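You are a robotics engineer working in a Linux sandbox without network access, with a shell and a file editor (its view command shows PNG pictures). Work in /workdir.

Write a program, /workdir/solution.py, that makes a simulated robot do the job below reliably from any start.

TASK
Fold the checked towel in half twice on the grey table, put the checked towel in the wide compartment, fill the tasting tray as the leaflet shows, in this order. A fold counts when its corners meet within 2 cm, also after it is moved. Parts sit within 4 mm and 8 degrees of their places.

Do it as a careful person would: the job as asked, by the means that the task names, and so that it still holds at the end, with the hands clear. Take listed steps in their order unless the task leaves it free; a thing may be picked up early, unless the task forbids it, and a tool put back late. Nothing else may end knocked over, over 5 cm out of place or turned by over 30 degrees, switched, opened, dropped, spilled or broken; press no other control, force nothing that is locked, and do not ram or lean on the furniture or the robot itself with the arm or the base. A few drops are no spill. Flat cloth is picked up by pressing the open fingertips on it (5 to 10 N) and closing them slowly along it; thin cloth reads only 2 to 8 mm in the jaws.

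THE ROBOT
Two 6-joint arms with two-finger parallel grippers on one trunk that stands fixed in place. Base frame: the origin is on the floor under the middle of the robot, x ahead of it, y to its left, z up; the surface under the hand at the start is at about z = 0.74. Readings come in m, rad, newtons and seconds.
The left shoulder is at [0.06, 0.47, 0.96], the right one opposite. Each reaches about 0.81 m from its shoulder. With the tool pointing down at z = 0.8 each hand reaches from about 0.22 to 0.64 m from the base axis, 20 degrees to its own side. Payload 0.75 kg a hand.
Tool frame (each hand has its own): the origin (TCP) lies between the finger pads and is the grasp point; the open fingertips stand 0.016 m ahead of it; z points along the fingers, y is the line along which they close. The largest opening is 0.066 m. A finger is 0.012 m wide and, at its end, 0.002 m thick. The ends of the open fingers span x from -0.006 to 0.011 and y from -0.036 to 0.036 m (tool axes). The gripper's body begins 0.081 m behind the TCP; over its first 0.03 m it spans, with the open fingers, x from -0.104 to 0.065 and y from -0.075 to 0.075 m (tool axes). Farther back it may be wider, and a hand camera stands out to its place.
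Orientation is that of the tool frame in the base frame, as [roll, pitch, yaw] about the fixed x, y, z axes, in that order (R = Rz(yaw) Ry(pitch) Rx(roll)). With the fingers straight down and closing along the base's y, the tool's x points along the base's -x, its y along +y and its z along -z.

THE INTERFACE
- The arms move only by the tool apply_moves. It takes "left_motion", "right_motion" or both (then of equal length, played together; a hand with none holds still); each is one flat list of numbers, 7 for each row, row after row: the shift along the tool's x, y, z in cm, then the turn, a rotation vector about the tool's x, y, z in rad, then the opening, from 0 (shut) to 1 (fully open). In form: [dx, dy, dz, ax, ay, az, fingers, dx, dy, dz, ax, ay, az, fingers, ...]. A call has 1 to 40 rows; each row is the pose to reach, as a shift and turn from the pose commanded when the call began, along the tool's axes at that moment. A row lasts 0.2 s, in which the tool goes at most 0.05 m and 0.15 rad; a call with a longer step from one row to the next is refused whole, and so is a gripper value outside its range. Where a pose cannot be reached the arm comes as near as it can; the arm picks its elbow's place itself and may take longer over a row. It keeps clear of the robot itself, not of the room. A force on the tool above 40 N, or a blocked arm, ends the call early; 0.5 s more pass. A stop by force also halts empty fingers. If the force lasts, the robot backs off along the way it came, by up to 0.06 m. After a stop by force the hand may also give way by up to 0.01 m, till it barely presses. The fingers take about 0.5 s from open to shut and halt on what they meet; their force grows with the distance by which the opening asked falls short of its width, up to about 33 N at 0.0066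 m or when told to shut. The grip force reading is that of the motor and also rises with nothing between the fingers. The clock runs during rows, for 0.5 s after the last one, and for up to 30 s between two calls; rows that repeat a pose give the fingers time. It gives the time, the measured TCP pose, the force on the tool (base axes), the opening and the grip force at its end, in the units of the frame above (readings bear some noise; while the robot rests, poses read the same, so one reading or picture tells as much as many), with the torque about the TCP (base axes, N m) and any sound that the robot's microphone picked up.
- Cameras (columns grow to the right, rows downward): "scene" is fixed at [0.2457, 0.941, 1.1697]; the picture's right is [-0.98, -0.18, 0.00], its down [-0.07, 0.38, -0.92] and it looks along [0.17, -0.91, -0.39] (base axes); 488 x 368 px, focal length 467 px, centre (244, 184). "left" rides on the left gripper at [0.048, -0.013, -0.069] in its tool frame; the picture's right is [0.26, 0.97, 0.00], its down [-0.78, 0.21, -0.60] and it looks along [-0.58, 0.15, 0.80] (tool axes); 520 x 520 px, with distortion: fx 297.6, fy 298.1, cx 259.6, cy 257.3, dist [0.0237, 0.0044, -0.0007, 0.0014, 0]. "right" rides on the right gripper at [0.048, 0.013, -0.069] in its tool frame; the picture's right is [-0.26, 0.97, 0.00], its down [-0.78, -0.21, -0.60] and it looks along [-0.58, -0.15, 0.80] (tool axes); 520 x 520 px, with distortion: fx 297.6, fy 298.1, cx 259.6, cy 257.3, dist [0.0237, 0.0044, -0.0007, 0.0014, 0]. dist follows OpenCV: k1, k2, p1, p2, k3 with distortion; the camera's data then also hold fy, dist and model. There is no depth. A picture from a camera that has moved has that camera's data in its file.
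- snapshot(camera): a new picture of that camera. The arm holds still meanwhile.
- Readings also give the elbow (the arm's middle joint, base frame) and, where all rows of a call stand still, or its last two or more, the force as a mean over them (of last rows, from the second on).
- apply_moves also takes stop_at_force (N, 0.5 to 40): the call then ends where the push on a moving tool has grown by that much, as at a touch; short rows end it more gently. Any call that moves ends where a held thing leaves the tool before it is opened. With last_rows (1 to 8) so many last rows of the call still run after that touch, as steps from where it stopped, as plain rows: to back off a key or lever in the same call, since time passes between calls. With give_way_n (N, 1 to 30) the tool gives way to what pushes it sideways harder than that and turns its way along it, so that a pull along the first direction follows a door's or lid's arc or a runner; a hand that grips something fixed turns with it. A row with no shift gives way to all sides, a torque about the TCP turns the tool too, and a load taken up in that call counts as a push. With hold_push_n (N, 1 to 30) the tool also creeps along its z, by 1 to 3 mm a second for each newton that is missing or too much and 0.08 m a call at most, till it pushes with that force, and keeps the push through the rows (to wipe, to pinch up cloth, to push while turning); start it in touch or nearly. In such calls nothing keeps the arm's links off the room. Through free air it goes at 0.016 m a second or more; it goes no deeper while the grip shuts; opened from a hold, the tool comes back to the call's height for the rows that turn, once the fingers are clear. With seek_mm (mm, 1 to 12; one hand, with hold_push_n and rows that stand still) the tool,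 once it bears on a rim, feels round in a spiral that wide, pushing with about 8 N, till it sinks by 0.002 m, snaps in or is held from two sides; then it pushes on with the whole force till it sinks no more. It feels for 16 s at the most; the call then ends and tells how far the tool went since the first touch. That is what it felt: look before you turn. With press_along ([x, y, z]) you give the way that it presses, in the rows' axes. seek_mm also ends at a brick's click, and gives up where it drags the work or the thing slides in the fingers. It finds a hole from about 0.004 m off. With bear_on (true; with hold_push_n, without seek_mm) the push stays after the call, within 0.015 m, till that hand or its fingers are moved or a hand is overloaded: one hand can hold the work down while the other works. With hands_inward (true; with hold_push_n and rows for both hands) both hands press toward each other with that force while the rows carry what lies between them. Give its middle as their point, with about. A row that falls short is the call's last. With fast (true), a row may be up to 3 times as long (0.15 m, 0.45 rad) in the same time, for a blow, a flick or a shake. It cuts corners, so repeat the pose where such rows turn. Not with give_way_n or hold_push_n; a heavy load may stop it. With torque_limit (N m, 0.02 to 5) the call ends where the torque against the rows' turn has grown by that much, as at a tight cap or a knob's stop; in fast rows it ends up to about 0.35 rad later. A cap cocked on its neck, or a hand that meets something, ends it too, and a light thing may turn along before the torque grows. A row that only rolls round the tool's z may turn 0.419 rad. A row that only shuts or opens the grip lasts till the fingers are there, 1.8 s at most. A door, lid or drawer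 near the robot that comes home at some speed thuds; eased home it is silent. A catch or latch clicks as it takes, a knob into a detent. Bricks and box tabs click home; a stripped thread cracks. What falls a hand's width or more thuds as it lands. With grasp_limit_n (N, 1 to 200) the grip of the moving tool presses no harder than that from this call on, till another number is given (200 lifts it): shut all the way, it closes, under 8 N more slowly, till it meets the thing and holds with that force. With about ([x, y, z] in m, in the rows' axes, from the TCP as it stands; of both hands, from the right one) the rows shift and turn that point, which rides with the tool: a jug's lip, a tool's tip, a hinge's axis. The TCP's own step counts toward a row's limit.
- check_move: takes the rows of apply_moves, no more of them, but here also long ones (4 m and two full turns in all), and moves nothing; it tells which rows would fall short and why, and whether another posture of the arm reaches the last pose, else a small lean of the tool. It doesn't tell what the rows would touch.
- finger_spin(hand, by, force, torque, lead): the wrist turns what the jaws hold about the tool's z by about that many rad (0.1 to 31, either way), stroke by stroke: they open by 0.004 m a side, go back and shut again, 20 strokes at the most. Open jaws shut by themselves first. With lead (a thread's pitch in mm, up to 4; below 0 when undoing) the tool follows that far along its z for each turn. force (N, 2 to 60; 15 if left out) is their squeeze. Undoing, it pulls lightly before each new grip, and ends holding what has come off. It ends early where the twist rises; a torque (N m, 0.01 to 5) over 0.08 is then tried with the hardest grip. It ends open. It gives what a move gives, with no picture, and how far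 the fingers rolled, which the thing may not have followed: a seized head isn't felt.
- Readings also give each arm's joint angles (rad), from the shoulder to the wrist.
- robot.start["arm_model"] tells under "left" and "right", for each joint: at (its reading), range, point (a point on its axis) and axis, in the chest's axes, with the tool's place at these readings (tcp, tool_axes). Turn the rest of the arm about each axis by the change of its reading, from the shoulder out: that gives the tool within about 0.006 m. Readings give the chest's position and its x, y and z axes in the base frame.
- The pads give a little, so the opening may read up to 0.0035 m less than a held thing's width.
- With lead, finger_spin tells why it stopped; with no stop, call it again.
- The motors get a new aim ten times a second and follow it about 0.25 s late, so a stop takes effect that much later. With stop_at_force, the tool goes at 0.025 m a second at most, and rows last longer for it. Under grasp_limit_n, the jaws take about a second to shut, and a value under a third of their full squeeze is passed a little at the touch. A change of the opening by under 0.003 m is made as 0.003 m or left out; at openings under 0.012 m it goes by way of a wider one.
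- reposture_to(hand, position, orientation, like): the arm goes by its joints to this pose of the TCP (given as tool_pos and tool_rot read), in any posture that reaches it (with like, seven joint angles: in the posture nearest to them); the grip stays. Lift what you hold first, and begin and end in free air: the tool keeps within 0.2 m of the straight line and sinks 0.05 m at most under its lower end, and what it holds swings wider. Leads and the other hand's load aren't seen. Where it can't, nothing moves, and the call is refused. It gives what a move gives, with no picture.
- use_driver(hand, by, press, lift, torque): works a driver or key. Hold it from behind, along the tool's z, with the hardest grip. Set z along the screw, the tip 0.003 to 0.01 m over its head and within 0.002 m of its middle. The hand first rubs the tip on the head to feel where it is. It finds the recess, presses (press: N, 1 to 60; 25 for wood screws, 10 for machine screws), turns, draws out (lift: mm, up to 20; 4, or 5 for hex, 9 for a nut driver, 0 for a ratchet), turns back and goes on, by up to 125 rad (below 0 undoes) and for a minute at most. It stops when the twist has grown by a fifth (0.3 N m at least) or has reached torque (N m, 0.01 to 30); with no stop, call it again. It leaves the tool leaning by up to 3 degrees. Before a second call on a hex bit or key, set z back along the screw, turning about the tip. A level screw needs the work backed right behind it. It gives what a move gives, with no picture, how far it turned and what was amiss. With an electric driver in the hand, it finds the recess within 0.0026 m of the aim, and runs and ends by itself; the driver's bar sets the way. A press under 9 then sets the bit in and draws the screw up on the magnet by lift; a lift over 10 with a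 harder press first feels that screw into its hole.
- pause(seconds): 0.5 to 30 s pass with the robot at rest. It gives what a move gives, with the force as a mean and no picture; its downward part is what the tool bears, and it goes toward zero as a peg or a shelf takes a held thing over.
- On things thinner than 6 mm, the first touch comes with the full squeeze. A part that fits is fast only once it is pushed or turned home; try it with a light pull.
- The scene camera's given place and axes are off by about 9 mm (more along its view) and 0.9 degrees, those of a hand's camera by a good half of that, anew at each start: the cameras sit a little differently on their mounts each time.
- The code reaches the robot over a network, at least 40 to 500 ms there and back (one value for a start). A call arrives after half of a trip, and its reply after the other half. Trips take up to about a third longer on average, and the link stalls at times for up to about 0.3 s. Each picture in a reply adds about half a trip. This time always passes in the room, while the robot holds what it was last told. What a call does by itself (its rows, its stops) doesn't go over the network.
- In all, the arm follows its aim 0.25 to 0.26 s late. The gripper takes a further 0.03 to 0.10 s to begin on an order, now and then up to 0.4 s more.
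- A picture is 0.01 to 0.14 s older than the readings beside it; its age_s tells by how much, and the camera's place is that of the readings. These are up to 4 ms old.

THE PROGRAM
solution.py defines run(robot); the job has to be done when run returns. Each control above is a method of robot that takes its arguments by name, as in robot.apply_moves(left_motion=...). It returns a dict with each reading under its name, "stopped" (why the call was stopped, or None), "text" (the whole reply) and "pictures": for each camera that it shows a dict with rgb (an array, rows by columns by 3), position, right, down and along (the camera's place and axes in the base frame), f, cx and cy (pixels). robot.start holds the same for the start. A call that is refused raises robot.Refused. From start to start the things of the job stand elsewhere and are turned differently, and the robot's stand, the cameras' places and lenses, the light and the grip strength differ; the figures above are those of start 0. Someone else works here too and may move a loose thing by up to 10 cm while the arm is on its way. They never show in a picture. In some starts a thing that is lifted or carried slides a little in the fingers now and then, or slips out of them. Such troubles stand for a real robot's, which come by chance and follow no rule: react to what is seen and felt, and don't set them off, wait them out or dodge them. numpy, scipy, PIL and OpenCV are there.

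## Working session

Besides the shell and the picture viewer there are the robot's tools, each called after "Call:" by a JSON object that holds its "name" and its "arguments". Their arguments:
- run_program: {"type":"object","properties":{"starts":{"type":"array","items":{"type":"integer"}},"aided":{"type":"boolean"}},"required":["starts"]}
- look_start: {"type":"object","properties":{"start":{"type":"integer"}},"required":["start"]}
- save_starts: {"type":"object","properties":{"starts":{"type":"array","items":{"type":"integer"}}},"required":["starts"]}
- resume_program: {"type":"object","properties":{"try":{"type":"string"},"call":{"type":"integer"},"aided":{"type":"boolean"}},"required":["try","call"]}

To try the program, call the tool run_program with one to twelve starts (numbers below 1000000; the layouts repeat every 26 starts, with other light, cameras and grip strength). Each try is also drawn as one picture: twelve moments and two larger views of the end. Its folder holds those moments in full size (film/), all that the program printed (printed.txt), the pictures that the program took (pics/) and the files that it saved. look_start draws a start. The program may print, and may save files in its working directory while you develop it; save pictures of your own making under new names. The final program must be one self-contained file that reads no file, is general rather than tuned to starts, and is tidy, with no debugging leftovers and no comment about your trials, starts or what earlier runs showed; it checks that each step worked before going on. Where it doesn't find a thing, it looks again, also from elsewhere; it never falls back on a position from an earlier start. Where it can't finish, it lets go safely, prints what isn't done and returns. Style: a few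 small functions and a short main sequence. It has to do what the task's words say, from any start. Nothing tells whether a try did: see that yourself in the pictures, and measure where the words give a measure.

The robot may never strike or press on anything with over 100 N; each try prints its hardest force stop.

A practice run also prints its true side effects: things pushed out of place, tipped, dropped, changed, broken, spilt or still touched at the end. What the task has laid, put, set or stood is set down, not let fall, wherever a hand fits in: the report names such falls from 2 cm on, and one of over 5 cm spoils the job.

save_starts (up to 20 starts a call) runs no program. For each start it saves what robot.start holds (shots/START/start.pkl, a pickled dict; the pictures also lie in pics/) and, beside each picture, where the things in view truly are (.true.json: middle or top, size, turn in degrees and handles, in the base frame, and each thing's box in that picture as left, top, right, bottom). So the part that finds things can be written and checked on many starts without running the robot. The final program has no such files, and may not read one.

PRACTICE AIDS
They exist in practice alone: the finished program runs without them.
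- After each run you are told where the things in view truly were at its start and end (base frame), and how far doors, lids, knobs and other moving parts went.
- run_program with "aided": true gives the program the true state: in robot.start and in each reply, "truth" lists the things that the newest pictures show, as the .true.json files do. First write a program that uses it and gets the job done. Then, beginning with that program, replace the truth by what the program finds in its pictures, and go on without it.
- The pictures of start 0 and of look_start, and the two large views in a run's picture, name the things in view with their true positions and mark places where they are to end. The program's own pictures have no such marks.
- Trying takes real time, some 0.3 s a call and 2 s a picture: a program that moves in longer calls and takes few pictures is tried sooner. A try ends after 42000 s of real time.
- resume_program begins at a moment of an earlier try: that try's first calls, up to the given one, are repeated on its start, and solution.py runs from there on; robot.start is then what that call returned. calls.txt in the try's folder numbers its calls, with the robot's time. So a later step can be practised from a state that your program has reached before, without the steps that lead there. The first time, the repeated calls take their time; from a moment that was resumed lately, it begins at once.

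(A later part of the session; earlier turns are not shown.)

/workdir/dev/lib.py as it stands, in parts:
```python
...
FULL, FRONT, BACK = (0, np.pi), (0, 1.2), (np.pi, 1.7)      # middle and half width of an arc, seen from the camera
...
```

```bash
cd /workdir/dev
cat parts/p1_arm.py parts/p1b_play.py
```

```text
import cv2
import numpy as np
from scipy import ndimage
from scipy.spatial.transform import Rotation

TABLE = 0.740
JAWS = 0.066                              # largest opening
TIP = np.array([0.0036, 0.0, 0.0159])     # middle of the fingertips, in the tool frame
UP = np.array([0.0, 0.0, 1.0])
JOINTS = [0, 1, 3, 4, 5, 6]               # the readings that belong to real joints
SLACK = np.array([0.04, 0.37, 0.36, 0.15, 0.15, 0.12])     # degrees by which friction holds a joint behind its command
SAG = np.array([0, 0.33, 0.39, 0, 0.05, 0])                # and by which its weight takes it off besides


class Failed(Exception):
    """A step did not work out."""


# ---------------------------------------------------------------- geometry

def norm(v):
    return np.linalg.norm(v, axis=-1)


def unit(v):
    return v / np.maximum(norm(v), 1e-12)[..., None]


def turn(vector):
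    return cv2.Rodrigues(np.asarray(vector, float))[0]


def angle_of(rot):
    return Rotation.from_matrix(rot).as_rotvec()


def at(xy, z):
    return np.array([xy[0], xy[1], z])


def pose(rot, origin, point=(0, 0, 0)):
    """The 4x4 pose with this orientation whose own `point` lies at `origin`."""
    matrix = np.eye(4)
    matrix[:3, :3] = rot
    matrix[:3, 3] = origin - rot @ np.asarray(point, float)
    return matrix


def place(frame, points):
    return np.asarray(points, float) @ frame[:3, :3].T + frame[:3, 3]


def shifted(frame, by):
    return pose(frame[:3, :3], frame[:3, 3] + by)


def upright(foot, heading=0.0):
    return pose(turn(np.radians(heading) * UP), foot)


def nudge(six):
    return pose(turn(six[:3]), six[3:])


def aim(tilt=0.0, heading=0.0, spin=0.0):
    """Fingers down, leaning `tilt` degrees towards `heading`, then spun about their own axis."""
    lean = Rotation.from_euler("ZY", [heading, -tilt], degrees=True).as_matrix()
    return lean @ np.diag([-1.0, 1.0, -1.0]) @ turn(np.radians(spin) * UP)


def between(start, end, count):
    spin = angle_of(start[:3, :3].T @ end[:3, :3])
    return [pose(start[:3, :3] @ turn(spin * t), start[:3, 3] * (1 - t) + end[:3, 3] * t)
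            for t in np.arange(1, count + 1) / count]


def distance(one, other):
    """How far two poses are apart, with a turn counted at the end of a 10 cm lever."""
    return max(norm(one[:3, 3] - other[:3, 3]), 0.1 * norm(angle_of(one[:3, :3].T @ other[:3, :3])))


def flat(points):
    """x and y as complex numbers."""
    return points[..., 0] + 1j * points[..., 1]


def at_height(places, z):
    return np.stack([np.real(places), np.imag(places), np.full(np.shape(places), z)], -1)


def best_fit(residuals, count, rounds):
    """Robust least squares, with residuals in units of their noise and the numbers in units of their spread."""
    numbers = np.zeros(count)
    for k in range(rounds):
        now = residuals(numbers)
        slopes = np.array([residuals(numbers + step) - now for step in 1e-4 * np.eye(count)]).T * 1e4
        weights = 1 / (1 + (now / max(2.0, 30 * 0.4 ** k)) ** 2)
        numbers -= np.linalg.solve(slopes.T @ (slopes * weights[:, None]) + np.eye(count),
                                   slopes.T @ (now * weights) + numbers)
    return numbers, residuals(numbers)


def rows_needed(start, end, step, swing=0.12):
    spin = norm(angle_of(start[:3, :3].T @ end[:3, :3]))
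    return int(max(norm(end[:3, 3] - start[:3, 3]) / step, spin / min(swing, 6 * step))) + 1


# ---------------------------------------------------------------- arms

class Arm:
    """One arm. Poses given to it and taken from it are true ones, corrected by its calibration."""

    def __init__(self, robot, name, both):
        self.robot, self.name, self.both = robot, name, both
        self.side = 1 if name == "left" else -1
        model, chest = robot.start["arm_model"][name], np.array(robot.start["chest position"])
        self.zero, self.limits = np.array(model["at"])[JOINTS], np.array(model["range"])[JOINTS]
        self.points = np.array(model["point"])[JOINTS] + chest
        self.axes = unit(np.array(model["axis"])[JOINTS])
        self.home = pose(turn(angle_of(np.array(model["tool_axes"]).T)), model["tcp"] + chest)
        self.offsets = np.zeros(6)        # true minus read joint angles
        self.read(robot.start)
        self.mount = np.linalg.inv(self.reading) @ camera_pose(robot.start["pictures"][name])
        self.remount = np.eye(4)          # true camera in the frame of the stated one
        self.grey = 0j                    # the tint that grey has in its camera
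        self.opening = 1.0
        self.load = self.grip = None      # the part that it holds, and that part's pose in the tool frame
        self.heading = np.zeros(6)        # the way each joint last went
        self.command, self.goal = self.joints + self.lead(self.joints), self.tool

    def read(self, reply):
        get = lambda what: reply[f"{self.name}_{what}"]
        self.reading = pose(Rotation.from_euler("xyz", get("tool_rot")).as_matrix(), np.array(get("tool_pos")))
        self.joints = self.solve(self.reading, np.array(get("joint angles"))[JOINTS])
        self.width, self.squeeze = get("grip_width"), get("gripper_force")
        self.force = np.array(get("contact_force"))

    def sync(self):
        """Take the place where the arm stands as the one that is commanded."""
        self.command, self.goal = self.joints.copy(), self.tool

    def forward(self, joints):
        """Tool pose and Jacobian at these joint angles."""
        frame, axes, points = np.eye(4), [], []
        for axis, point, change in zip(self.axes, self.points, joints - self.zero):
            axes.append(frame[:3, :3] @ axis)
            points.append(place(frame, point))
            frame = frame @ pose(turn(axis * change), point, point)
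        frame = frame @ self.home
        return frame, np.vstack([np.cross(axes, frame[:3, 3] - points).T, np.transpose(axes)])

    def solve(self, goal, joints):
        """Joint angles nearest to `joints` that give the pose, or come closest to it."""
        for _ in range(25):
            frame, jacobian = self.forward(joints)
            error = np.r_[goal[:3, 3] - frame[:3, 3], angle_of(goal[:3, :3] @ frame[:3, :3].T)]
            if norm(error) < 2e-5:
                break
            step = np.linalg.solve(jacobian.T @ jacobian + 1e-5 * np.eye(6), jacobian.T @ error)
            joints = joints + step * min(1.0, 0.4 / max(abs(step).max(), 1e-9))
        return joints

    def posture(self, goal, near=np.zeros(6)):
        """True joint angles for the pose, with the wrist little twisted and like `near`; None if out of reach."""
        wrist = place(goal, [0, 0, -0.2]) - self.points[1]
        if norm(wrist) > 0.601:
            return None
        joints = self.solve(goal, np.array([np.arctan2(wrist[1], wrist[0]) * self.axes[0, 2], 0.5, 1.2, 0, 1.2, 0]))
        if distance(self.forward(joints)[0], goal) > 1e-3:
            return None
        both = (np.array([joints, joints * [1, 1, 1, 1, -1, 1] + [0, 0, 0, np.pi, 0, np.pi]]) + np.pi) % (2 * np.pi) - np.pi
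        within = [j for j in both if np.all(abs(j - self.offsets - self.limits.mean(1)) < np.ptp(self.limits, axis=1) / 2 - 0.012)]
        return min(within, key=lambda j: abs(j - near)[3:5].sum() + abs(j[3]) / 2, default=None)

    def reaches(self, goal, bend=0.0):
        """Whether the pose lies within reach, with the wrist bent by so many degrees at least."""
        joints = self.posture(goal)
        return joints is not None and abs(joints[3]) < 2.3 and abs(np.degrees(joints[4])) >= bend

    def nearest(self, goal):
        """The pose, drawn in towards the shoulder as far as it takes to reach it."""
        inward = unit(at(self.points[1] - goal[:3, 3], 0))
        for by in np.arange(0, 0.3, 0.01):
            if self.reaches(shifted(goal, by * inward)):
                return shifted(goal, by * inward)
        raise Failed(f"the {self.name} arm cannot reach a pose")

    def correction(self, joints, offsets):
        """What turns a pose read at these joint angles into the true one."""
        return self.forward(joints + offsets)[0] @ np.linalg.inv(self.forward(joints)[0])

    @property
    def tool(self):
        return self.forward(self.joints + self.offsets)[0]

    @property
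    def tip(self):
        return place(self.tool, TIP)

    def line(self, *goals, step=0.04):
        """Poses from the last goal along straight lines through these."""
        path = [self.goal]
        for goal in goals:
            path += between(path[-1], goal, rows_needed(path[-1], goal, step))
        return path[1:]

    def swing(self, *goals, step=0.035):
        """Joint angles from the present ones evenly through those of these poses, which spares the wrist a flip."""
        path = [self.solve(self.goal, self.joints + self.offsets)]
        for goal in goals:
            end = self.posture(goal, path[-1])
            if end is None:
                raise Failed(f"the {self.name} arm cannot reach a pose")
            count = max(rows_needed(self.forward(path[-1])[0], goal, step), int(abs(end - path[-1]).max() / 0.2))
            path += list(np.linspace(path[-1], end, count + 1)[1:])
        return path[1:]

    def lead(self, joints):
        """How far the command has to lie from these joint angles; the shoulder lags more the farther it reaches."""
        shoulder, elbow = abs(self.forward(joints)[1][2, 1:3])
        burden = (5 * shoulder - 4 * elbow) * np.eye(6)[1]
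        return np.radians((SLACK + 0.33 * burden) * self.heading - SAG - 0.66 * burden)

    def commands(self, path):
        """Joint commands for a path of poses or joint angles."""
        joints, out = self.joints + self.offsets, []
        for goal in path:
            wanted = goal if goal.ndim == 1 else self.solve(goal, joints)
            if goal.ndim == 2 and distance(self.forward(wanted)[0], goal) > 0.002:
                raise Failed(f"the {self.name} arm cannot reach a pose")
            moving = abs(wanted - joints) > 0.0012
            self.heading = np.where(moving, np.sign(wanted - joints), self.heading)
            out.append(wanted - self.offsets + self.lead(wanted))
            joints = wanted
        return np.clip(out, self.limits[:, 0] + 0.002, self.limits[:, 1] - 0.002)

    def rows(self, commands, openings):
        back = np.linalg.inv(self.forward(self.command)[0])
        return as_rows([back @ self.forward(joints)[0] for joints in commands], openings)

    def look(self):
        return View(self.robot.snapshot(camera=self.name)["pictures"][self.name], self)


def both_arms(robot):
    arms = []
    arms += [Arm(robot, name, arms) for name in ("left", "right")]
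    return arms


def as_rows(frames, openings):
    return [round(float(v), 5) for frame, opening in zip(frames, np.clip(openings, 0, 1))
            for v in (*100 * frame[:3, 3], *angle_of(frame[:3, :3]), opening)]


def evened(tables):
    """The arms' tables of joint commands and openings, with rows put in wherever a step is too long."""
    frames = [[arm.forward(row[:6])[0] for row in table] for arm, table in tables.items()]
    parts = np.max([[rows_needed(one, other, 0.043, 0.13) for one, other in zip(f, f[1:])] for f in frames], 0)
    if parts.max() == 1:
        return {arm: table[1:] for arm, table in tables.items()}
    times = np.concatenate([[0]] + [k + np.arange(1, count + 1) / count for k, count in enumerate(parts)])
    return evened({arm: np.transpose([np.interp(times, range(len(table)), column) for column in table.T])
                   for arm, table in tables.items()})


def send(rows, **options):
    """Play each arm's rows, and take up the readings."""
    arms = next(iter(rows)).both
    try:
        reply = arms[0].robot.apply_moves(**{f"{arm.name}_motion": numbers for arm, numbers in rows.items()}, **options)
    except arms[0].robot.Refused as refusal:
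        raise Failed(str(refusal))
    for arm in arms:
        arm.read(reply)
    return {"stopped": reply["stopped"] or ("the robot is in its own way" if "robot's body" in reply["text"] else None)}


def play(paths, openings=None, free=True, **options):
    """Move one or both arms along their paths; `openings` gives an arm's opening at the end, or for each row.

    `free` tells that the arms end in free air, where what they lag can be put down to friction alone.
    """
    count, tables = max(len(path) for path in paths.values()), {}
    for arm, path in paths.items():
        wanted = (openings or {}).get(arm, arm.opening)
        grips = np.linspace(arm.opening, wanted, count + 1)[1:] if np.isscalar(wanted) else np.array(wanted)
        commands = arm.commands(path + path[-1:] * (count - len(path)))
        tables[arm] = np.vstack([np.r_[arm.command, arm.opening], np.c_[commands, np.clip(grips, 0, 1)]])
    tables = evened(tables)
    for first in range(0, len(tables[arm]), 40):
        parts = {arm: table[first:first + 40] for arm, table in tables.items()}
        reply = send({arm: arm.rows(part[:, :6], part[:, 6]) for arm, part in parts.items()}, **options)
        for arm, part in parts.items():
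            arm.goal, arm.command, arm.opening = paths[arm][-1], part[-1, :6], float(part[-1, 6])
        if reply["stopped"]:
            for arm in paths:
                arm.sync()
            return reply
    for arm in paths if free else ():
        arm.command = arm.joints + arm.lead(arm.joints)
    return reply


def move(goals, openings=None, step=0.04, within=None, **options):
    """Take the arms to their poses together along straight lines, and correct until they are `within` so much."""
    count = max(rows_needed(arm.goal, goal, step) for arm, goal in goals.items())
    reply = play({arm: between(arm.goal, goal, count) + [goal] for arm, goal in goals.items()}, openings, **options)
    for _ in range(4 if within else 0):
        astray = {arm: [goal] * 2 for arm, goal in goals.items() if distance(arm.tool, goal) > within}
        if reply["stopped"] or not astray:
            break
        reply = play(astray)
    return reply


def rub(openings, paths=None, **options):
    """Rows for arms that bear on something: an opening for each row, and poses that keep the present push."""
    rows = {}
    for arm, grips in openings.items():
        path = (paths or {}).get(arm, [arm.goal])
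        frames = [np.linalg.inv(arm.goal) @ path[min(k, len(path) - 1)] for k in range(len(grips))]
        rows[arm] = as_rows(frames, grips)
        arm.command = arm.solve(arm.forward(arm.command)[0] @ frames[-1], arm.command)
        arm.goal, arm.opening = arm.goal @ frames[-1], float(np.clip(grips[-1], 0, 1))
    reply = send(rows, **options)
    for arm in openings if reply["stopped"] else ():
        arm.sync()
    return reply
```

```bash
cd /workdir/dev; cat parts/p5b_cloth.py parts/p5c_fold.py parts/p9z_run.py parts/exp30.py parts/devcloth.py parts/devlog.py
```

```text
# ---------------------------------------------------------------- handling cloth

# Places on the table are complex numbers x + iy here, and so are directions.
CLOSING = np.linspace(1, 0, 15)           # a pinch shuts in these steps


def over(spot, height):
    return at_height(spot, TABLE + height)


def degrees(way):
    return float(np.angle(way, deg=True))


def leaned(lean):
    """The turn that leans an upright hand by abs(lean) degrees in the direction of `lean`."""
    return turn(np.radians(np.cross(UP, at_height(complex(lean), 0))))


def top_pinch(spot, heading, opening):
    """Poses and openings that pinch up the top layer at a spot."""
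    return [pose(aim(0, heading), over(spot, 0.001), TIP)] * len(CLOSING), opening * CLOSING


def edge_pinch(edge, out, overlap, high, opening, lean, ahead=0.0):
    """Poses and openings that take all layers at an edge which faces `out`.

    The outer finger slides along the table; the inner one stays `overlap` inside the edge and `high` above the table.
    """
    path = []
    for k, width in enumerate(opening * CLOSING * JAWS):
        roll = np.arcsin(min(high / max(width, 1e-6), np.sin(np.radians(lean))))
        outer = edge + out * (width * np.cos(roll) - overlap - ahead * min(k / 3, 1))
        rot = leaned(out * np.degrees(roll)) @ aim(0, degrees(out * 1j))
        path.append(pose(rot, over(outer, 0.0005), TIP + [0, np.sign(rot[:, 1] @ at_height(out, 0)) * width / 2, 0]))
    return path, opening * CLOSING


def braced(arm, goal):
    """The pose leaned outwards by as much as the wrist gives when the fingers press on the table."""
    tips = place(goal, TIP)
    return pose(leaned(0.92 * np.exp(1j * np.angle(flat(tips - arm.points[1])))) @ goal[:3, :3], tips, TIP)


def press(arms, rows, force, paths=None, **options):
    down = [round(float(v), 3) for v in -arms[0].goal[2, :3]]
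    rub({arm: [arm.opening] * rows for arm in arms}, paths, hold_push_n=force, press_along=down, **options)


def pinch(plans, force):
    """Press the open fingertips on the cloth and shut them along it. Gives the poses in which the hands hold it."""
    paths = {arm: [braced(arm, goal) for goal in path] for arm, (path, _) in plans.items()}
    move({arm: shifted(path[0], 0.022 * UP) for arm, path in paths.items()},
         {arm: openings[0] for arm, (_, openings) in plans.items()}, within=0.002)
    move({arm: path[0] for arm, path in paths.items()}, step=0.005, free=False)
    press(list(plans), 6, force)
    trace("pressed", *[arm.tip - place(path[0], TIP) for arm, path in paths.items()])
    if rub({arm: np.r_[openings[1:], 0, 0] for arm, (_, openings) in plans.items()},
           {arm: path[1:] for arm, path in paths.items()})["stopped"]:
        rub({arm: np.r_[np.linspace(arm.width / JAWS, 0, 4)[1:], 0, 0, 0] for arm in plans})
    trace("pinch", *[arm.tip - place(path[-1], TIP) for arm, path in paths.items()], [arm.width for arm in plans])
    return {arm: path[-1] for arm, (path, _) in plans.items()}


def as_held(grips):
    """The grips, moved to where the fingertips have got to; heights then count from the table as it was felt."""
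    return {arm: shifted(grip, arm.tip - place(grip, TIP)) for arm, grip in grips.items()}


def holds_cloth(arms):
    return all(arm.width > 0.001 for arm in arms)


def middle_of(grips):
    return np.mean([flat(place(grip, TIP)) for grip in grips.values()])


def carry(grips, stations, step=0.012, give=-1):
    """Take the hands' middle through stations of place, height, turn and lean; they lean towards `give` to reach them."""
    paths = {arm: [arm.goal] for arm in grips}
    for spot, height, yaw, lean in stations:
        for more in range(0, 45, 2):
            frame = pose(leaned(lean + more * give) @ turn(np.radians(yaw) * UP), over(spot, height), over(middle_of(grips), 0))
            if all(arm.reaches(frame @ grip) for arm, grip in grips.items()):
                break
        count = max(rows_needed(paths[arm][-1], frame @ grip, step) for arm, grip in grips.items())
        for arm, grip in grips.items():
            paths[arm] += between(paths[arm][-1], frame @ grip, count)
    if play({arm: path[1:] + path[-1:] for arm, path in paths.items()})["stopped"] or not holds_cloth(grips):
        raise Failed("the towel is not in the fingers")


def release(arms, opening):
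    rub({arm: np.linspace(0, opening, 4)[1:] for arm in arms})
    move({arm: shifted(arm.goal, 0.05 * UP) for arm in arms}, step=0.015)


def hands_off(arms):
    """Open the hands that are down at the table, and draw them up."""
    low = [arm for arm in arms if arm.tip[2] < TABLE + 0.07]
    if low:
        move({arm: shifted(arm.tool, (TABLE + 0.011 - arm.tip[2]) * UP) for arm in low}, step=0.008)
        release(low, 0.45)


def shed(arm, way):
    """Let go while moving on, so that the rear finger strokes the held hem flat."""
    start, lean = place(arm.goal, TIP), np.degrees(np.arcsin(-arm.goal[:3, 2] @ at_height(way, 0)))
    path, shares = [], np.linspace(0, 1, 11)[1:]
    openings = 0.45 * np.minimum(1, 2 * shares)
    for t, opening in zip(shares, openings):
        for more in range(0, 40, 2):
            goal = pose(leaned(way * ((lean + 5) * (1 - t) ** 2 - 5 - more)) @ aim(0, degrees(way) - 90),
                        start + at_height(0.05 * t * way, -min(0.012 * t, 0.004)), TIP - [0, opening * JAWS / 2, 0])
            if arm.reaches(shifted(goal, at_height(0.005 * way, 0.01))):
                break
        path.append(goal)
    play({arm: path}, {arm: openings})
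    move({arm: shifted(arm.goal, at_height(-0.004 * way, 0.035))}, step=0.02)


def gaze(arm, target, far, tilt, heading):
    """A pose from which the hand's camera looks at the target."""
    rot = aim(tilt, heading)
    return arm.nearest(pose(rot, target - far * rot @ [-np.sin(0.3), 0, np.cos(0.3)], arm.mount[:3, 3]))


# ---------------------------------------------------------------- folding the towel

HALF = 0.147              # width of the towel when it is folded once
PACK = -0.072 - 0.097j    # middle of the twice folded towel, from its corners
INSET = 0.084             # how far from the hems the strip's end is taken
HANGING = np.array([[1, 0, 0], [0, 0, -1], [0, 1, 0.0]])      # the plane in which the lifted strip hangs
P = dict(overlap=.047, high=.0036, aim=.009, lift=.085, force=10, ahead=0, spine=(.046, .0035, 1, 15, 0), sforce=8, land=.042)


def retried(step, arms, *arguments):
    """Do a step that finds and takes the towel; let go and start it afresh if it fails."""
    for spare in (2, 1, 0):
        try:
            return step(arms, *arguments, spare)
        except Failed as trouble:
            trace("AGAIN", str(trouble))
            if not spare:
                raise
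            hands_off(arms)


def take_middle_line(arms, spare):
    """Find the towel and the tray, and lift the towel a little by both ends of its middle line."""
    sheet, views = survey_towel(arms)
    tray = find_tray([view for view in views if view.arm.side < 0])
    trace("calib", arms, sheet)
    spots = sheet(TOWEL / 2 - 0.002 + np.array([0.175j, -0.177j]))
    yaw = degrees((spots[0] - spots[1]) / 1j)
    plans = {arm: top_pinch(spot, yaw - 90 * arm.side, 0.72) for arm, spot in zip(arms, spots)}
    move({arm: arm.nearest(shifted(path[0], 0.07 * UP)) for arm, (path, _) in plans.items()}, dict.fromkeys(arms, 0.72))
    grips = pinch(plans, 7)
    carry(grips, [(middle_of(grips), 0.05, 0, 0)])
    return grips, yaw, tray


def fold_once(grips, yaw, tray):
    """Lay the hanging towel down with the fold towards the robot. Gives the middle of the fold."""
    fold = tray.real - 0.135 + 1j * max(0, tray.imag + 0.391)
    carry(grips, [(fold + ahead, height, -yaw, 0) for ahead, height in ((0.225, 0.165), (0.195, 0.12), (0.11, 0.05), (0.012, 0.01))])
    release(grips, 0.35)
    trace("fold1")
    return fold


def take_end(arms, fold, meeting, spare):
    """Pinch both layers of the once folded towel at its right end, while the left hand watches the `meeting` place."""
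    left, right = arms
    move({arm: arm.nearest(pose(aim(-10, -30 * arm.side), over(fold + 0.05 + 0.15j * arm.side, 0.16 + 0.02 * (2 - spare))))
          for arm in arms}, dict.fromkeys(arms, 1))
    corner, way, share = find_checks([arm.look() for arm in arms], fold + HALF - 0.2j, 1, (0, -0.145 + 0.15j), -0.043 + 0.007j, 0.746)
    trace("see", 1, corner, way, share)
    if share < 0.6:
        raise Failed("the towel does not lie flat after the first fold")
    end = corner - INSET * way
    plan = edge_pinch(end, -1j * way, P['overlap'], P['high'], 1.0, 15, P['ahead'])
    move({right: shifted(plan[0][0], 0.04 * UP), left: gaze(left, over(end.real + 0.015 + meeting - 0.07j, 0.035), 0.28, 35, -80)})
    grips = as_held(pinch({right: plan}, P['force']))
    if right.width < (0.003 if spare else 0.001):
        raise Failed("the fingers missed a layer of the towel")
    return grips, -degrees(way)


def fold_again(arms, grips, yaw, meeting):
    """Take the strip's right end over to its left end. Gives the place of the corners, and the way from fold to hems."""
    (left, right), start = arms, middle_of(grips)
    line = start.real + meeting
    carry(grips, [(start + 0.01j, 0.06, yaw, 0), (start - 0.02j, 0.19, yaw, 0), (line - 0.26j, 0.19, yaw, 0),
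                  (line - 0.2j, 0.17, yaw, 15j)], 0.02)
    view = left.look()
    trace("top")
    corner, way, share = find_checks([view], line + INSET, 1, (0, -0.145 - 0.13j), -0.043 - 0.043j, 0.746, 0.04)
    trace("see", 2, corner, way, share)
    held, slant, share = find_checks([view], INSET + 0.04j, 1, (0.04 - INSET - 0.045j, -0.04 - INSET - 0.1j), -0.043 - 0.007j,
                                     0, 0.024, 6, pose(HANGING, right.tip))
    trace("hang", np.array([held.real, held.imag]), degrees(slant), float(share))
    held = held - INSET * (slant - 1) if share > 0.6 else INSET + 0.033j
    flap = 0.0525 if 0.026 < held.imag < 0.041 else (held.imag - 0.004) % CHECK + 0.02
    move({left: shifted(left.goal, np.array([0, 0.07, 0.02]))})
    goal, yaw = corner + (P['aim'] - held.real - flap * 1j) * way, yaw + degrees(way)
    carry(grips, [(goal - 0.085j * way, 0.095, yaw, 20j), (goal - 0.026j * way, 0.04, yaw, 20j)], give=-1j)
    carry(grips, [(goal, 0.0125, yaw, 20j)], give=-1j)
    left.look()
    trace("down", right.tip - over(goal, .014))
    shed(right, 1j * way)
    return corner, way


def find_pack(arm, corner, way, z=0.751, turns=18):
    """The top corner of the twice folded towel and the way from its first fold to its hems, near these; and how flat it is."""
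    views = []
    for aside in (-0.01 - 0.015j, -0.035 + 0.035j):
        move({arm: arm.nearest(pose(aim(-12, 0), over(corner + way * PACK + aside, 0.16)))}, {arm: 1})
        views.append(arm.look())
    corner, way, share = find_checks(views, corner, way, (0, -0.145 - 0.18j), -0.007 - 0.007j, z, 0.07, turns)
    trace("see", 0, corner, way, share)
    if share < 0.1:
        raise Failed("the folded towel is not where it was laid")
    return corner, way


def turn_pack(arm, corner, way, goal):
    """Press on the folded towel and slide it round, until its first fold faces the tray."""
    start, by = corner + way * PACK, 90 - degrees(way)
    on = lambda tilt, t: pose(aim(tilt, by * t), over(start + (goal - start) * t + 0.02j * np.sin(np.pi * t), 0.007), TIP)
    tilt = next((tilt for tilt in range(0, 39, 3)
                 if all(arm.reaches(shifted(on(tilt, t), np.array([0, 0.01, 0.033]))) for t in (0, 0.5, 1))), 39)
    move({arm: shifted(on(tilt, 0), 0.04 * UP)}, {arm: 1})
    move({arm: on(tilt, 0)}, step=0.006, free=False)
    press([arm], 4, 8)
    press([arm], 16, 8, {arm: [on(tilt, t) for t in np.linspace(0, 1, 17)[1:]]})
    move({arm: shifted(arm.tool, 0.04 * UP)}, step=0.015)


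def take_pack(arms, middle, spare):
    """Take all four layers of the folded towel in the middle of its first fold, and lift that a little."""
    arm = arms[1]
    corner, way = find_pack(arm, middle - np.exp(1.2j) * PACK, np.exp(1.2j), turns=44)
    trace("twisted")
    if spare and abs(degrees(way) - 90) > 15:
        turn_pack(arm, corner, way, middle)
        raise Failed("the towel has slipped while it was turned")
    plan = edge_pinch(corner + way * (-HALF + 1j * PACK.imag), -way, *P['spine'])
    move({arm: arm.nearest(shifted(plan[0][0], 0.05 * UP))}, {arm: plan[1][0]})
    grips = as_held(pinch({arm: plan}, P['sforce']))
    carry(grips, [(middle_of(grips) + 0.012 * way, 0.035, 0, 0)], 0.015)
    arm.look()
    trace("lift", [arm.width])
    if spare and arm.width < 0.0025:
        carry(grips, [(middle_of(grips) - 0.01 * way, height, 0, 0) for height in (0.02, 0.01)], 0.015)
        raise Failed("the fingers missed a layer of the towel")
    return grips, 90 - degrees(way)


def stow(arm, grips, yaw, middle):
    """Draw the folded towel by its first fold into the wide compartment, whose middle is given."""
    carry(grips, [(middle_of(grips) - 0.02j, P['lift'], 0, 0), (middle + 0.05j, P['lift'], yaw, 0)], 0.015)
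    trace("over")
    carry(grips, [(middle - (P['land'] - 0.04) * 1j, 0.06, yaw, 0), (middle - P['land'] * 1j, 0.03, yaw, 0), (middle - P['land'] * 1j, 0.016, yaw, 0)], 0.015)
    trace("in")
    release([arm], 0.45)
    corner, way = find_pack(arm, middle - 1j * PACK, 1j, 0.759)
    trace("end")
    if abs(corner + way * PACK - middle) > 0.04:
        raise Failed("the towel does not lie within the wide compartment")


def put_away_towel(arms):
    """Fold the towel twice and put it in the tray. Gives the tray's pose."""
    left, right = arms
    grips, yaw, tray = retried(take_middle_line, arms)
    middle = flat(tray[:3, 3])
    fold, meeting = fold_once(grips, yaw, middle), 1j * max(middle.imag + 0.37, 0)
    corner, way = find_pack(right, *fold_again(arms, *retried(take_end, arms, fold, meeting), meeting))
    trace("fold2")
    move({left: gaze(left, over(middle + 0.25j, 0.02), 0.36, 45, -80)})
    turn_pack(right, corner, way, middle + 0.288j)
    stow(right, *retried(take_pack, arms, middle + 0.288j), middle - 0.041j)
    return tray


# ---------------------------------------------------------------- the job

def give_up(arms, scene):
    """Put down whatever the hands hold, and take them clear."""
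    try:
        if scene:
            recover(arms, scene)
            for arm in [arm for arm in arms if arm.load]:
                set_down(arm, scene.middle(arm.load), scene.things)
                park(arm, scene.things)
        else:
            hands_off(arms)
    except Failed as trouble:
        print("The hands could not be taken clear:", trouble)


def run(robot):
    arms, scene = both_arms(robot), None
    try:
        scene = Scene(put_away_towel(arms))
        fill_tray(arms, scene)
        park(arms[1], scene.things)
    except Failed as trouble:
        give_up(arms, scene)
        undone = ["towel"] * (not scene) + [part.name for part in LEAFLET if not scene or part not in scene.seated]
        print(f"Stopped, as {trouble}. Not in the tray: {', '.join(undone) or 'nothing'}.")
VARS = {s: dict(sforce=12) for s in (3, 9, 11, 14, 18, 20)}
final_run = run
def run(robot):
    sid = start_id(robot); robot = Logged(robot); ROBOT[:] = [robot]
    P.update(VARS.get(sid, {})); note(sid, P['sforce'])
    try:
        final_run(robot)
    except Exception as e:
        import traceback; note(traceback.format_exc()[-600:])
    finally:
        dump()
parts_trace = trace
def trace(tag, *a):
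    r = ROBOT[0]; corners = lambda: np.array(r.thing('checked towel')['own_corners'])
    if not r.truth and tag in ('calib', 'see'): return note('  ', tag, *([] if tag == 'calib' else np.round(a, 3)))
    if tag == 'calib':
        keep('calib', {x.name: (x.offsets, x.remount) for x in a[0]})
        r.gauge = np.mean(a[1](np.array([0,.3,.3+.4j,.4j])) - flat(corners())); keep('gauge', r.gauge); note('gauge', np.round(r.gauge, 4))
    elif tag == 'see':
        k, c, way, q = a; keep('see', a); note('  see', k, np.round(1000*(c - r.gauge - flat(corners())[k])), round(degrees(way)), round(float(q), 2))
    elif tag in ('fold1', 'top', 'down', 'fold2', 'twisted', 'probe', 'laid', 'lift', 'over', 'in', 'end', 'shed'):
        r.snapshot(camera='scene')
        if not r.truth: return keep(tag, 0), note(tag, r.n)
        c = corners(); keep(tag, c); t = r.thing('checked towel')
        note(tag, r.last['time'], 'n', r.n, *map(mm, a), 'top', t['top_z'], 'open', t['lies_open'], 'gaps |', (c*1000).astype(int).tolist())
    else: parts_trace(tag, *a)


# ---- DEV ONLY
import pickle, time
LOG = []
class Logged:
    def __init__(s, robot):
        s.r = robot; s.start = robot.start; s.Refused = robot.Refused; s.last = robot.start; s.truth = robot.start.get('truth'); s.n = 0; s.part = POT
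        LOG.append(('start', robot.start))
    def __getattr__(s, name):
        def call(**kw):
            s.n += 1
            r = getattr(s.r, name)(**kw)
            if r.get('truth'): s.truth = r['truth'] + [t for t in s.truth or [] if t['name'] not in [u['name'] for u in r['truth']]]
            if 'time' in r: s.last = r
            LOG.append((name, kw, r, s.n))
            return r
        return call
    def thing(s, name):
        for t in s.truth or []:
            if t['name'] == name: return t
OUT = open('out.txt', 'w')
def note(*a):
    with np.printoptions(precision=4, suppress=True, linewidth=200): print(*a, file=OUT, flush=True)
def keep(tag, obj): LOG.append(('keep', tag, obj))
def dump(): pickle.dump(LOG, open('log.pkl', 'wb'))
ROBOT = []
NAMES = {'pot':'honey pot','lid':'pot lid','dipper':'honey dipper',"dipper's stand":'honey dipper','empty stand':'dipper stand','pale jar':'pale honey jar','amber jar':'amber honey jar','dark jar':'dark honey jar'}
def mm(v): return np.round(1000*np.asarray(v), 1).tolist()
def trace(tag, *a):
    r = ROBOT[0]
    if tag in ('done', 'FAIL'):
        if tag == 'done': r.part = LEAFLET[min(LEAFLET.index(a[0])+1, 5)]
        r.snapshot(camera='scene'); keep(tag, 0); part = a[0] if tag == 'done' else getattr(r, 'part', POT); t = r.thing(NAMES[part.name])
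        note(tag, part.name if tag == 'done' else a[0], r.n, r.last['time'], t and (mm(t['centre']), t.get('tilt')))
    elif a and isinstance(a[0], View):
        v, part, before, after, share = a[:5]
        LOG.append(('keep', 'fit', dict(tag=tag, n=r.n, part=part and part.name, before=before, after=after, share=share, camera=v.camera, tool=v.tool, arm=v.arm.name)))
        pt = [0, 0, .115] if part is DIPPER and tag == 'sight' else [0, 0, 0] if part else [0, ROW, BLOCK]
        note('  ', tag, v.arm.name[0], r.n, 'd', mm(place(after, pt)-place(before, pt)), 'lean', np.round(np.degrees(after[:2, 2]), 1).tolist(), '%.2f' % share)
    else: note('  ', tag, r.n, *[mm(x) if isinstance(x, np.ndarray) and abs(x).max() < .2 else np.round(x, 1).tolist() if isinstance(x, np.ndarray) else x for x in a])
```

```bash
cd /workdir/dev; cat parts/p6_parts.py parts/p7_tray.py parts/p8_hands.py
```

```text
# ---------------------------------------------------------------- finding the parts

FULL, FRONT, BACK = (0, np.pi), (0, 1.2), (np.pi, 1.7)      # middle and half width of an arc, seen from the camera


class Part:
    """A round thing, made of upright cylinders (radius, from, to) and showing arcs (radius, height, which)."""

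    def __init__(self, name, colour, cylinders, arcs, grip=None, sides=None):
        self.name, self.colour, self.cylinders, self.arcs = name, colour, np.array(cylinders), arcs
        self.sides = cylinders if sides is None else sides
        self.body = self.cylinders[self.cylinders[:, 0] > 0.01]
        self.grip = grip          # how low the fingertips go to take it, and how wide it is there

    def edges(self, frame, eye):
        """Its edges as they appear from `eye`, with its foot at `frame`."""
        x, y, _ = place(np.linalg.inv(frame), eye)
        facing, edges = np.arctan2(y, x), []
        for radius, z, (middle, half) in self.arcs:
            edges.append(circle([0, 0, z], radius, facing + middle, half))
        for radius, low, high in self.sides:
            for angle in facing + np.arccos(min(radius / np.hypot(x, y), 0.9)) * np.array([-1, 1]):
                side = radius * np.cos(angle), radius * np.sin(angle)
                edges.append(segment(at(side, low + 0.003), at(side, high - 0.003), int((high - low) / 0.004)))
        return moved(frame, joined(edges))

    def cover(self, view, frame):
        """Mask of the pixels that it hides."""
        mask = np.zeros(view.rgb.shape[:2], np.uint8)
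        for radius, low, high in self.cylinders:
            points = place(frame, np.vstack([circle([0, 0, z], radius + 0.002)[0] for z in (low - 0.002, high + 0.002)]))
            if np.all((points - view.camera[:3, 3]) @ view.camera[:3, 2] > 0.01):
                cv2.fillConvexPoly(mask, cv2.convexHull(view.project(points).astype(np.int32)), 1)
        return mask > 0


def circle(centre, radius, middle=0.0, half=np.pi):
    count = int(half * (4 + 300 * radius))
    angles = middle + half * ((np.arange(count) + 0.5) * 2 / count - 1)
    cos, sin = np.cos(angles), np.sin(angles)
    return centre + radius * np.c_[cos, sin, 0 * cos], np.c_[-sin, cos, 0 * cos]


def jar(name, colour):
    return Part(name, colour, [(0.0218, 0, 0.05)], [(0.0209, 0.0503, FULL), (0.0212, 0.001, FRONT)], (0.029, 0.044),
                sides=[(0.0218, 0, 0.038)])


# colours: hue in degrees, its spread, least and greatest strength
GREEN, WOOD = (160, 38, 0.075, 9), (62, 8, 0.24, 0.62)
POT = Part("pot", GREEN, [(0.0287, 0, 0.06)], [(0.0261, 0.06, FULL), (0.0285, 0.06, BACK), (0.0285, 0.001, FRONT)],
           (0.033, 0.058))
LID = Part("lid", GREEN, [(0.029, 0.005, 0.008), (0.02, 0.008, 0.014), (0.013, 0.014, 0.026)],
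           [(0.029, 0.007, (0, 2.4)), (0.013, 0.0255, FULL), (0.0076, 0.0255, FULL), (0.013, 0.0175, FRONT)],
           (0.0185, 0.026), sides=[])
DIPPER = Part("dipper", WOOD, [(0.0105, 0, 0.03), (0.0043, 0.03, 0.088), (0.0058, 0.092, 0.115)],
              [(0.0045, 0.1145, BACK)], (0.094, 0.011), sides=[(0.0043, 0.033, 0.085), (0.0058, 0.093, 0.114)])
STAND = Part("dipper's stand", WOOD, [(0.024, 0, 0.005), (0.016, 0.005, 0.03), (0.005, 0.04, 0.12)],
             [(0.024, 0.0038, (0, 2.0)), (0.016, 0.0305, (0, 2.4))], (0.049, 0.009),
             sides=[(0.0043, 0.039, 0.091), (0.0058, 0.099, 0.12)])
BARE_STAND = Part("empty stand", WOOD, STAND.body, [])
JARS = [jar("pale jar", (77, 8, 0.3, 9)), jar("amber jar", (53, 9, 0.48, 9)), jar("dark jar", (38, 13, 0.11, 0.58))]
SURE = 0.45               # least score of an outline that counts as found


def tint(logs):
    """Red against green and yellow against blue, as complex numbers."""
    return logs @ np.array([1 + 0.5j, -1 + 0.5j, -1j], np.complex64)


def balance_white(arm, views):
    grid = table_grid((0.3, -0.2), (0.75, 0.5), TABLE, 0.01)
    arm.grey = complex(*np.median(np.vstack([
        tint(view.plan(grid, view.logs))[inside(view.clear(), view.project(grid))].view(np.float32).reshape(-1, 2)
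        for view in views if view.arm is arm]), 0))


def coloured(view, colour):
    """How well each pixel matches a colour, from 0 to 1."""
    hue, spread, least, most = colour
    tints = (tint(view.logs) - view.arm.grey) * np.exp(-1j * np.radians(hue))
    ramp = lambda ratio: np.clip(3 * ratio - 2, 0, 1)
    return (ramp(abs(tints) / least) * ramp(most / (abs(tints) + 1e-3))
            / (1 + (np.angle(tints, deg=True) / spread) ** 4)).astype(np.float32)


def outline_scores(views, part, feet):
    """How well the part's colour fills its outline, and only that, if it stands on each of these places."""
    images = [np.dstack([coloured(view, part.colour), np.ones(view.rgb.shape[:2], np.float32)]) * view.clear(3)[..., None]
              for view in views]
    radii, heights = np.repeat(part.body[:, 0], 2), part.body[:, 1:].ravel()
    likely = sum(view.plan(feet[:, None] + [[0.008, 0, heights.mean()], [-0.008, 0, heights.mean()]], image)
                 for view, image in zip(views, images))[..., 0].max(1) > 0.3
    scores, ways, total = np.zeros(len(feet)), np.exp(2j * np.pi * np.arange(14) / 14), 0
    for view, image in zip(views, images) if likely.any() else ():
        eye = view.camera[:3, 3]
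        scales = (eye[2] - TABLE) / (eye[2] - feet[likely, 2:] - heights)
        centres, sizes = flat(eye) + flat(feet[likely, None] - eye) * scales, radii * scales
        outermost = ((centres[..., None] / ways).real + sizes[..., None]).argmax(1)
        rim = np.take_along_axis(centres, outermost, 1) + np.take_along_axis(sizes, outermost, 1) * ways
        middle = rim.mean(1, keepdims=True)
        grid = at_height(np.hstack([middle + size * (rim - middle) for size in (0.5, 0.85, 1.2)]), TABLE)
        total = total + view.plan(grid, image).reshape(len(grid), 3, -1, 2).mean(2)
        scores[likely] = (total[..., 0] / (total[..., 1] + 0.15)) @ [0.4, 0.6, -0.9]
    return scores


def locate(views, parts, feet):
    """Those of the parts that the pictures show standing on one of these places, with their poses."""
    scores, found = {part: outline_scores(views, part, feet) for part in parts}, {}
    while scores:
        part = max(scores, key=lambda p: scores[p].max())
        own = scores.pop(part)
        if own.max() > SURE:
            found[part] = upright(feet[own.argmax()])
            scores = {other: score * (norm(feet - feet[own.argmax()]) > 0.04) for other, score in scores.items()}
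    return found


def fit_part(view, part, frame, reach, lean=0.0, rise=0.0015, mask=None):
    """The part's pose from its edges, within `reach` and `rise` of `frame`; and the share of them that fit."""
    mask, eye = view.clear(3) if mask is None else mask, view.camera[:3, 3]
    cell = norm(frame[:3, 3] - eye) / 150
    steps = lambda span: cell * np.arange(-int(max(span, 0) / cell), int(max(span, 0) / cell) + 1)
    shifts = np.stack(np.meshgrid(steps(reach), steps(reach), steps(2 * rise - 0.003)), -1).reshape(-1, 3)
    start = shifts[view.sweep(part.edges(frame, eye), shifts, mask, 1.5).argmax()]
    pivot = [0, 0, part.cylinders[-1, 2] / 2]
    posed = lambda five: pose(turn([*five[3:], 0]) @ frame[:3, :3], place(frame, pivot) + five[:3], pivot)
    five, share = view.fit(lambda five: part.edges(posed(five), eye), np.r_[start, 0, 0],
                           [0.003, 0.003, rise] + [lean + 1e-4] * 2, (6, 4, 3, 2), mask)
    return posed(five), share


# ---------------------------------------------------------------- finding the tray

# The tray's frame lies on the table under its middle, with the row of holes along x on its left.
BLOCK, FLOOR, ROW = 0.022, 0.008, 0.1001     # heights of the block with the holes and of their floor; y of the row
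HOLES = [(0.1058, 0.0301), (0.0408, 0.0233), (-0.0252, 0.0233), (-0.0911, 0.0233)]      # x and radius
LABELS = [0.008, -0.0582, -0.1243]           # x of the label before each jar's hole


def rectangle(low, high, z):
    corners = [at(corner, z) for corner in (low, (high[0], low[1]), high, (low[0], high[1]))]
    return [segment(one, other, int(norm(other - one) / 0.007)) for one, other in zip(corners, np.roll(corners, 1, 0))]


def tray_edges():
    edges = [circle([x, ROW, BLOCK], radius) for x, radius in HOLES] + rectangle((-0.145, 0.058), (0.145, 0.148), BLOCK)
    for x in LABELS:
        edges += rectangle((x - 0.0075, ROW - 0.0371), (x + 0.0075, ROW + 0.0371), BLOCK)
    return joined(edges)


def fit_tray(view, tray, reach, mask=None, spread=0.003):
    """The tray's pose from the edges of its block, within `reach` of the one given; and the share that fit."""
    mask, edges = view.clear(3) if mask is None else mask, tray_edges()
    shifts = table_grid((-reach, -reach), (reach + 1e-4, reach + 1e-4), 0, 0.001).reshape(-1, 3)
    start = shifts[view.sweep(moved(tray, edges), shifts, mask, 2.0).argmax()]
    pivot = np.array([np.clip(place(np.linalg.inv(tray), view.tool[:3, 3])[0], -0.1, 0.1), ROW, BLOCK])
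    posed = lambda six: pose(turn(six[:3]) @ tray[:3, :3], place(tray, pivot) + six[3:], pivot)
    six, share = view.fit(lambda six: moved(posed(six), edges), np.r_[0, 0, 0, start],
                          [spread, spread, 5 * spread, 0.003, 0.003, 0.002], (8, 6, 4, 3, 2), mask)
    return posed(six), share


def find_tray(views, least=0.55):
    """Search the table's right side for the tray."""
    wood = lambda view: coloured(view, (60, 22, 0.2, 9))
    grid = table_grid((0.1, -0.65), (0.85, 0.0), TABLE + BLOCK, 0.005)
    seen = [view.plan(grid, np.dstack([wood(view), np.ones_like(wood(view))]) * view.clear()[..., None]) for view in views]
    vote = (2 * sum(seen)[..., 0] - sum(seen)[..., 1]) / (sum(seen)[..., 1] + 0.1)
    best = (-np.inf,)
    for yaw in np.radians(np.arange(-15, 16, 1.5)):
        own = table_grid((-0.18, -0.18), (0.181, 0.181), 0, 0.005) @ turn(yaw * UP)
        beyond = np.maximum(abs(own[..., 0]) - 0.145, own[..., 1] - 0.148)
        model = np.where(beyond < 0, 1.0, -1.0) * (own[..., 1] > 0.06) * (beyond < 0.025)
        score = cv2.filter2D(vote, -1, model, borderType=cv2.BORDER_CONSTANT)
        best = max(best, (score.max(), pose(turn(yaw * UP), at(grid.reshape(-1, 3)[score.argmax()], TABLE))),
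                   key=lambda pair: pair[0])
    row = place(best[1], tray_edges()[0])
    shown = sorted(views, key=lambda view: -inside(view.clear(), view.project(row)).mean() / norm(view.camera[:3, 3] - row.mean(0)))
    tray, share = max((fit_tray(view, best[1], 0.012, spread=0.008) for view in shown[:3]), key=lambda pair: pair[1])
    if share < least:
        raise Failed("the tray is not to be seen")
    return levelled(tray, [0, ROW, BLOCK])


def levelled(frame, point):
    """The pose set level on the table, with its `point` staying over the same place."""
    yaw = np.arctan2(frame[1, 0], frame[0, 0])
    return pose(turn(yaw * UP), at(place(frame, point), TABLE + point[2]), point)


# ---------------------------------------------------------------- handling the parts

HAND = [((-0.025, -0.075, -0.111), (0.025, 0.075, -0.081)), ((-0.104, -0.025, -0.14), (-0.025, 0.025, -0.085)),
        ((0.025, -0.03, -0.1), (0.065, 0.03, -0.063)), ((-0.035, -0.035, -0.25), (0.035, 0.035, -0.111))]
TOES = np.array([[0.0084, 0, 0.0159], [-0.0013, 0, 0.0159]])
BEND = 13                 # degrees by which the wrist stays bent for fine work; a straight one turns wildly
FITS = 0.35               # least share of a part's edges that have to fit


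def hand_points(width):
    """Points that fill the hand, in the tool frame: those of its body and those of its fingers."""
    boxes = [np.stack(np.meshgrid(*(np.linspace(a, b, int((b - a) / 0.02) + 2) for a, b in zip(low, high))), -1)
             for low, high in HAND]
    finger = (FINGER_HULL[:, None] + (FINGER_HULL - FINGER_HULL[:, None]) / 2).reshape(-1, 3) + [0, width / 2, 0]
    return np.vstack([box.reshape(-1, 3) for box in boxes]), np.vstack([finger, finger * [1, -1, 1]])


def room(points, things):
    """How near these points come to any of the standing things."""
    least = 1.0
    for part, frame in things.items():
        own = points.reshape(-1, 3) - frame[:3, 3]
        for radius, _, top in part.cylinders:
            least = min(least, np.maximum(norm(own[:, :2]) - radius, own[:, 2] - top).min())
    return least


def bearing(arm, point):
    """The direction in degrees from the arm's shoulder to a point."""
    return np.angle(flat(point - arm.points[1]), deg=True)


def hold(part, tilt):
    """The part's pose in the frame of a tool that holds it and leans so much."""
    stretched = 0.005 * (tilt > 50 and part in (POT, *JARS))
    tool = pose(aim(tilt), np.zeros(3), TIP - (0.005 if part is LID else 0.011 - stretched) * UP)
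    return np.linalg.inv(shifted(tool, (part.grip[0] + stretched - place(tool, TOES)[:, 2].min()) * UP))


def opening_for(part):
    return min(1.0, (part.grip[1] + 0.022) / JAWS)


def backed(tool, by):
    """The pose from which the fingers come in."""
    return shifted(tool, by * unit(UP - 2 * tool[:3, 2]))


def plan_grasp(arm, part, frame, things, tilts):
    """The part's pose, turned to face the hand, and a grip that touches nothing else; the first tilt is best."""
    body, fingers = hand_points(opening_for(part) * JAWS)
    options = []
    for tilt in tilts:
        for swing in range(-75, 76, 15):
            facing = frame @ upright(np.zeros(3), bearing(arm, frame[:3, 3]) + swing)
            tool = facing @ np.linalg.inv(hold(part, tilt))
            gap = min(room(place(backed(tool, by), np.vstack([body, fingers])), things) for by in (0, 0.025, 0.05))
            gap = min(gap, place(tool, body)[:, 2].min() - TABLE)
            options.append((abs(tilt - tilts[0]) + abs(swing) / 4 + 6000 * max(0.018 - gap, 0), facing, tilt, tool))
    for bend in (BEND, 0):
        for _, facing, tilt, tool in sorted(options, key=lambda option: option[0]):
            if all(arm.reaches(goal, bend) for goal in (tool, backed(tool, 0.06), shifted(tool, 0.045 * UP))):
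                return facing, hold(part, tilt)
    raise Failed(f"the {part.name} is out of the {arm.name} hand's reach")


def checked(reply):
    if reply["stopped"]:
        raise Failed(reply["stopped"])


def travel(arm, goal, things, opening=None, within=None):
    """Take the hand and what it holds over the things to a pose."""
    points = np.vstack(hand_points(JAWS))
    if arm.load:
        rings = [circle([0, 0, z], radius * size)[0] for radius, z, _ in arm.load.cylinders for size in (0.3, 1)]
        points = np.vstack([points, place(arm.grip, np.vstack(rings))])
    best, floor = (-np.inf,), min(max(place(end, points)[:, 2].min() for end in (arm.goal, goal)) - 0.004, TABLE + 0.035)
    for level in max(arm.goal[2, 3], goal[2, 3]) + np.arange(0, 0.17, 0.02):
        raised = [arm.nearest(shifted(end, (level - end[2, 3]) * UP)) for end in (arm.goal, goal)]
        across = arm.swing(*raised, step=0.018)[len(arm.swing(raised[0], step=0.018)) - 1:]
        swept = np.array([place(arm.forward(joints)[0], points) for joints in across])
        gap = min(room(swept, things), swept[..., 2].min() - floor + 0.015)
        best = max(best, (gap, raised), key=lambda pair: pair[0])
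        if gap > 0.015:
            break
    path = arm.swing(*best[1], goal) + [goal]
    checked(play({arm: path}, {arm: [arm.opening if opening is None else opening] * len(path)}))
    if within and distance(arm.tool, goal) > within:
        checked(move({arm: goal}, within=within))


def free_pixels(view, things):
    """Mask of the pixels that neither the fingers nor these things hide."""
    mask = view.clear(3)
    for part, frame in things.items():
        mask &= ~part.cover(view, frame)
    return mask


def close_on(arm, part, frame, grip, lean=0.0):
    """From where the part is in view, go in on it and shut the fingers; `grip` is its pose in the hand to be."""
    for by, reach, within in ((0.02, 0.012, None), (0, 0.003, 0.002)):
        view = arm.look()
        seen, share = fit_part(view, part, frame, reach, lean, 0.004 if lean else 0.0015)
        trace("close", view, part, frame, seen, share)
        if share < FITS:
            raise Failed(f"the {part.name} is not where it was seen")
        frame = seen
        checked(move({arm: backed(frame @ np.linalg.inv(grip), by)}, step=0.014, within=within))
    rub({arm: [*np.linspace(arm.opening, part.grip[1] / JAWS - 0.06, 4)[1:], 0, 0]})
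    trace("shut", arm.width, arm.squeeze, arm.force)
    if abs(arm.width - part.grip[1] + 0.001) > 0.006:
        raise Failed(f"the fingers missed the {part.name}")
    arm.load, arm.grip = part, np.linalg.inv(arm.tool) @ frame


def check_grip(arm):
    """Find how the part sits in the hand. Gives the picture."""
    view = arm.look()
    for reach, lean, rise in ((0.003, 0.03, 0.003), (0.006, 0.1, 0.007)):
        frame, share = fit_part(view, arm.load, view.tool @ arm.grip, reach, lean, rise)
        trace("held", view, arm.load, view.tool @ arm.grip, frame, share)
        if share > 0.5:
            arm.grip = np.linalg.inv(view.tool) @ frame
            break
    return view


def holding(arm, frame):
    """The pose of the hand that brings the part in it to this one."""
    return frame @ np.linalg.inv(arm.grip)


def load_offset(arm, frame):
    """How far the part in the hand is from this pose."""
    return (arm.tool @ arm.grip - frame)[:3, 3]


def take(arm, part, things, tilts):
    """Take a part and lift it a little. Where that fails, its place is no longer known."""
    was = things.pop(part)
    frame, grip = plan_grasp(arm, part, was, things, tilts)
    travel(arm, backed(frame @ np.linalg.inv(grip), 0.06), {**things, part: was}, opening_for(part))
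    close_on(arm, part, frame, grip, 0.05 * (was[2, 2] < 1))
    if part is STAND:
        things[BARE_STAND] = was
        arm.load, arm.grip = DIPPER, arm.grip @ upright(0.006 * UP)
    checked(move({arm: shifted(arm.goal, (0.036 if part is STAND else 0.015) * UP)}, step=0.012))


def let_go(arm, away):
    """Open the fingers and take the hand off the part to a pose."""
    rub({arm: np.linspace(arm.width / JAWS, opening_for(arm.load), 4)[1:]})
    arm.load = None
    checked(move({arm: arm.nearest(away)}, step=0.025))


def set_down(arm, foot, things):
    """Stand the part in the hand on the table."""
    frames = [upright(foot, bearing(arm, foot) + swing) for swing in (0, -15, -30, -45)]
    frame = next((f for f in frames if all(arm.reaches(backed(holding(arm, f), by), BEND) for by in (0, 0.06))), frames[0])
    travel(arm, holding(arm, shifted(frame, 0.012 * UP)), things)
    checked(move({arm: holding(arm, shifted(frame, -0.002 * UP))}, step=0.007, free=False))
    things[arm.load] = upright(at(foot + load_offset(arm, frame), foot[2]))
    trace("set", load_offset(arm, frame), arm.force)
    let_go(arm, backed(arm.goal, 0.06))


def aimed(arm, frame, height):
    """The hand's pose for the part at this height over a pose; a little short, as a sinking hand tips forward."""
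    return holding(arm, shifted(frame, height * UP + 0.001 * unit(at(arm.points[1] - frame[:3, 3], 0))))


def hover(arm, frame):
    """Bring the part in the hand to just over a pose; coming down in steps keeps the joints from turning back."""
    for height in (0.016, 0.010, 0.006, 0.0045, 0.003):
        checked(move({arm: aimed(arm, frame, height)}, step=0.012))
        trace("over", load_offset(arm, frame), arm.force)
        if height < 0.01 and abs(flat((arm.tool - arm.goal)[:3, 3])) < 0.0008:
            break


def enter(arm, mouth, depth):
    """Lower the part in the hand some way into an opening, or over a peg; it feels its way if it meets the rim."""
    hover(arm, mouth)
    checked(move({arm: aimed(arm, mouth, -depth)}, step=0.005, free=False))
    trace("in", load_offset(arm, mouth), arm.force)
    if load_offset(arm, mouth)[2] > -0.004 and arm.load is not LID:
        rub({arm: [0] * 3}, hold_push_n=5, press_along=list(-arm.tool[2, :3]), seek_mm=4)
        arm.sync()
        trace("seek", load_offset(arm, mouth), arm.force)
    if load_offset(arm, mouth)[2] > -0.004:
        raise Failed(f"the {arm.load.name} has met a rim")


def settle(arm, seat, within):
    """Lower the part in the hand on its seat, easing it back if it wedges."""
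    target = seat
    for _ in range(3):
        if load_offset(arm, seat)[2] < 0.003:
            break
        checked(move({arm: aimed(arm, target, -0.002)}, step=0.006, free=False))
        trace("down", load_offset(arm, seat), arm.force)
        target = shifted(target, -at(0.7 * load_offset(arm, seat), 0.001))
    if load_offset(arm, seat)[2] > within:
        raise Failed(f"the {arm.load.name} does not go home")
```

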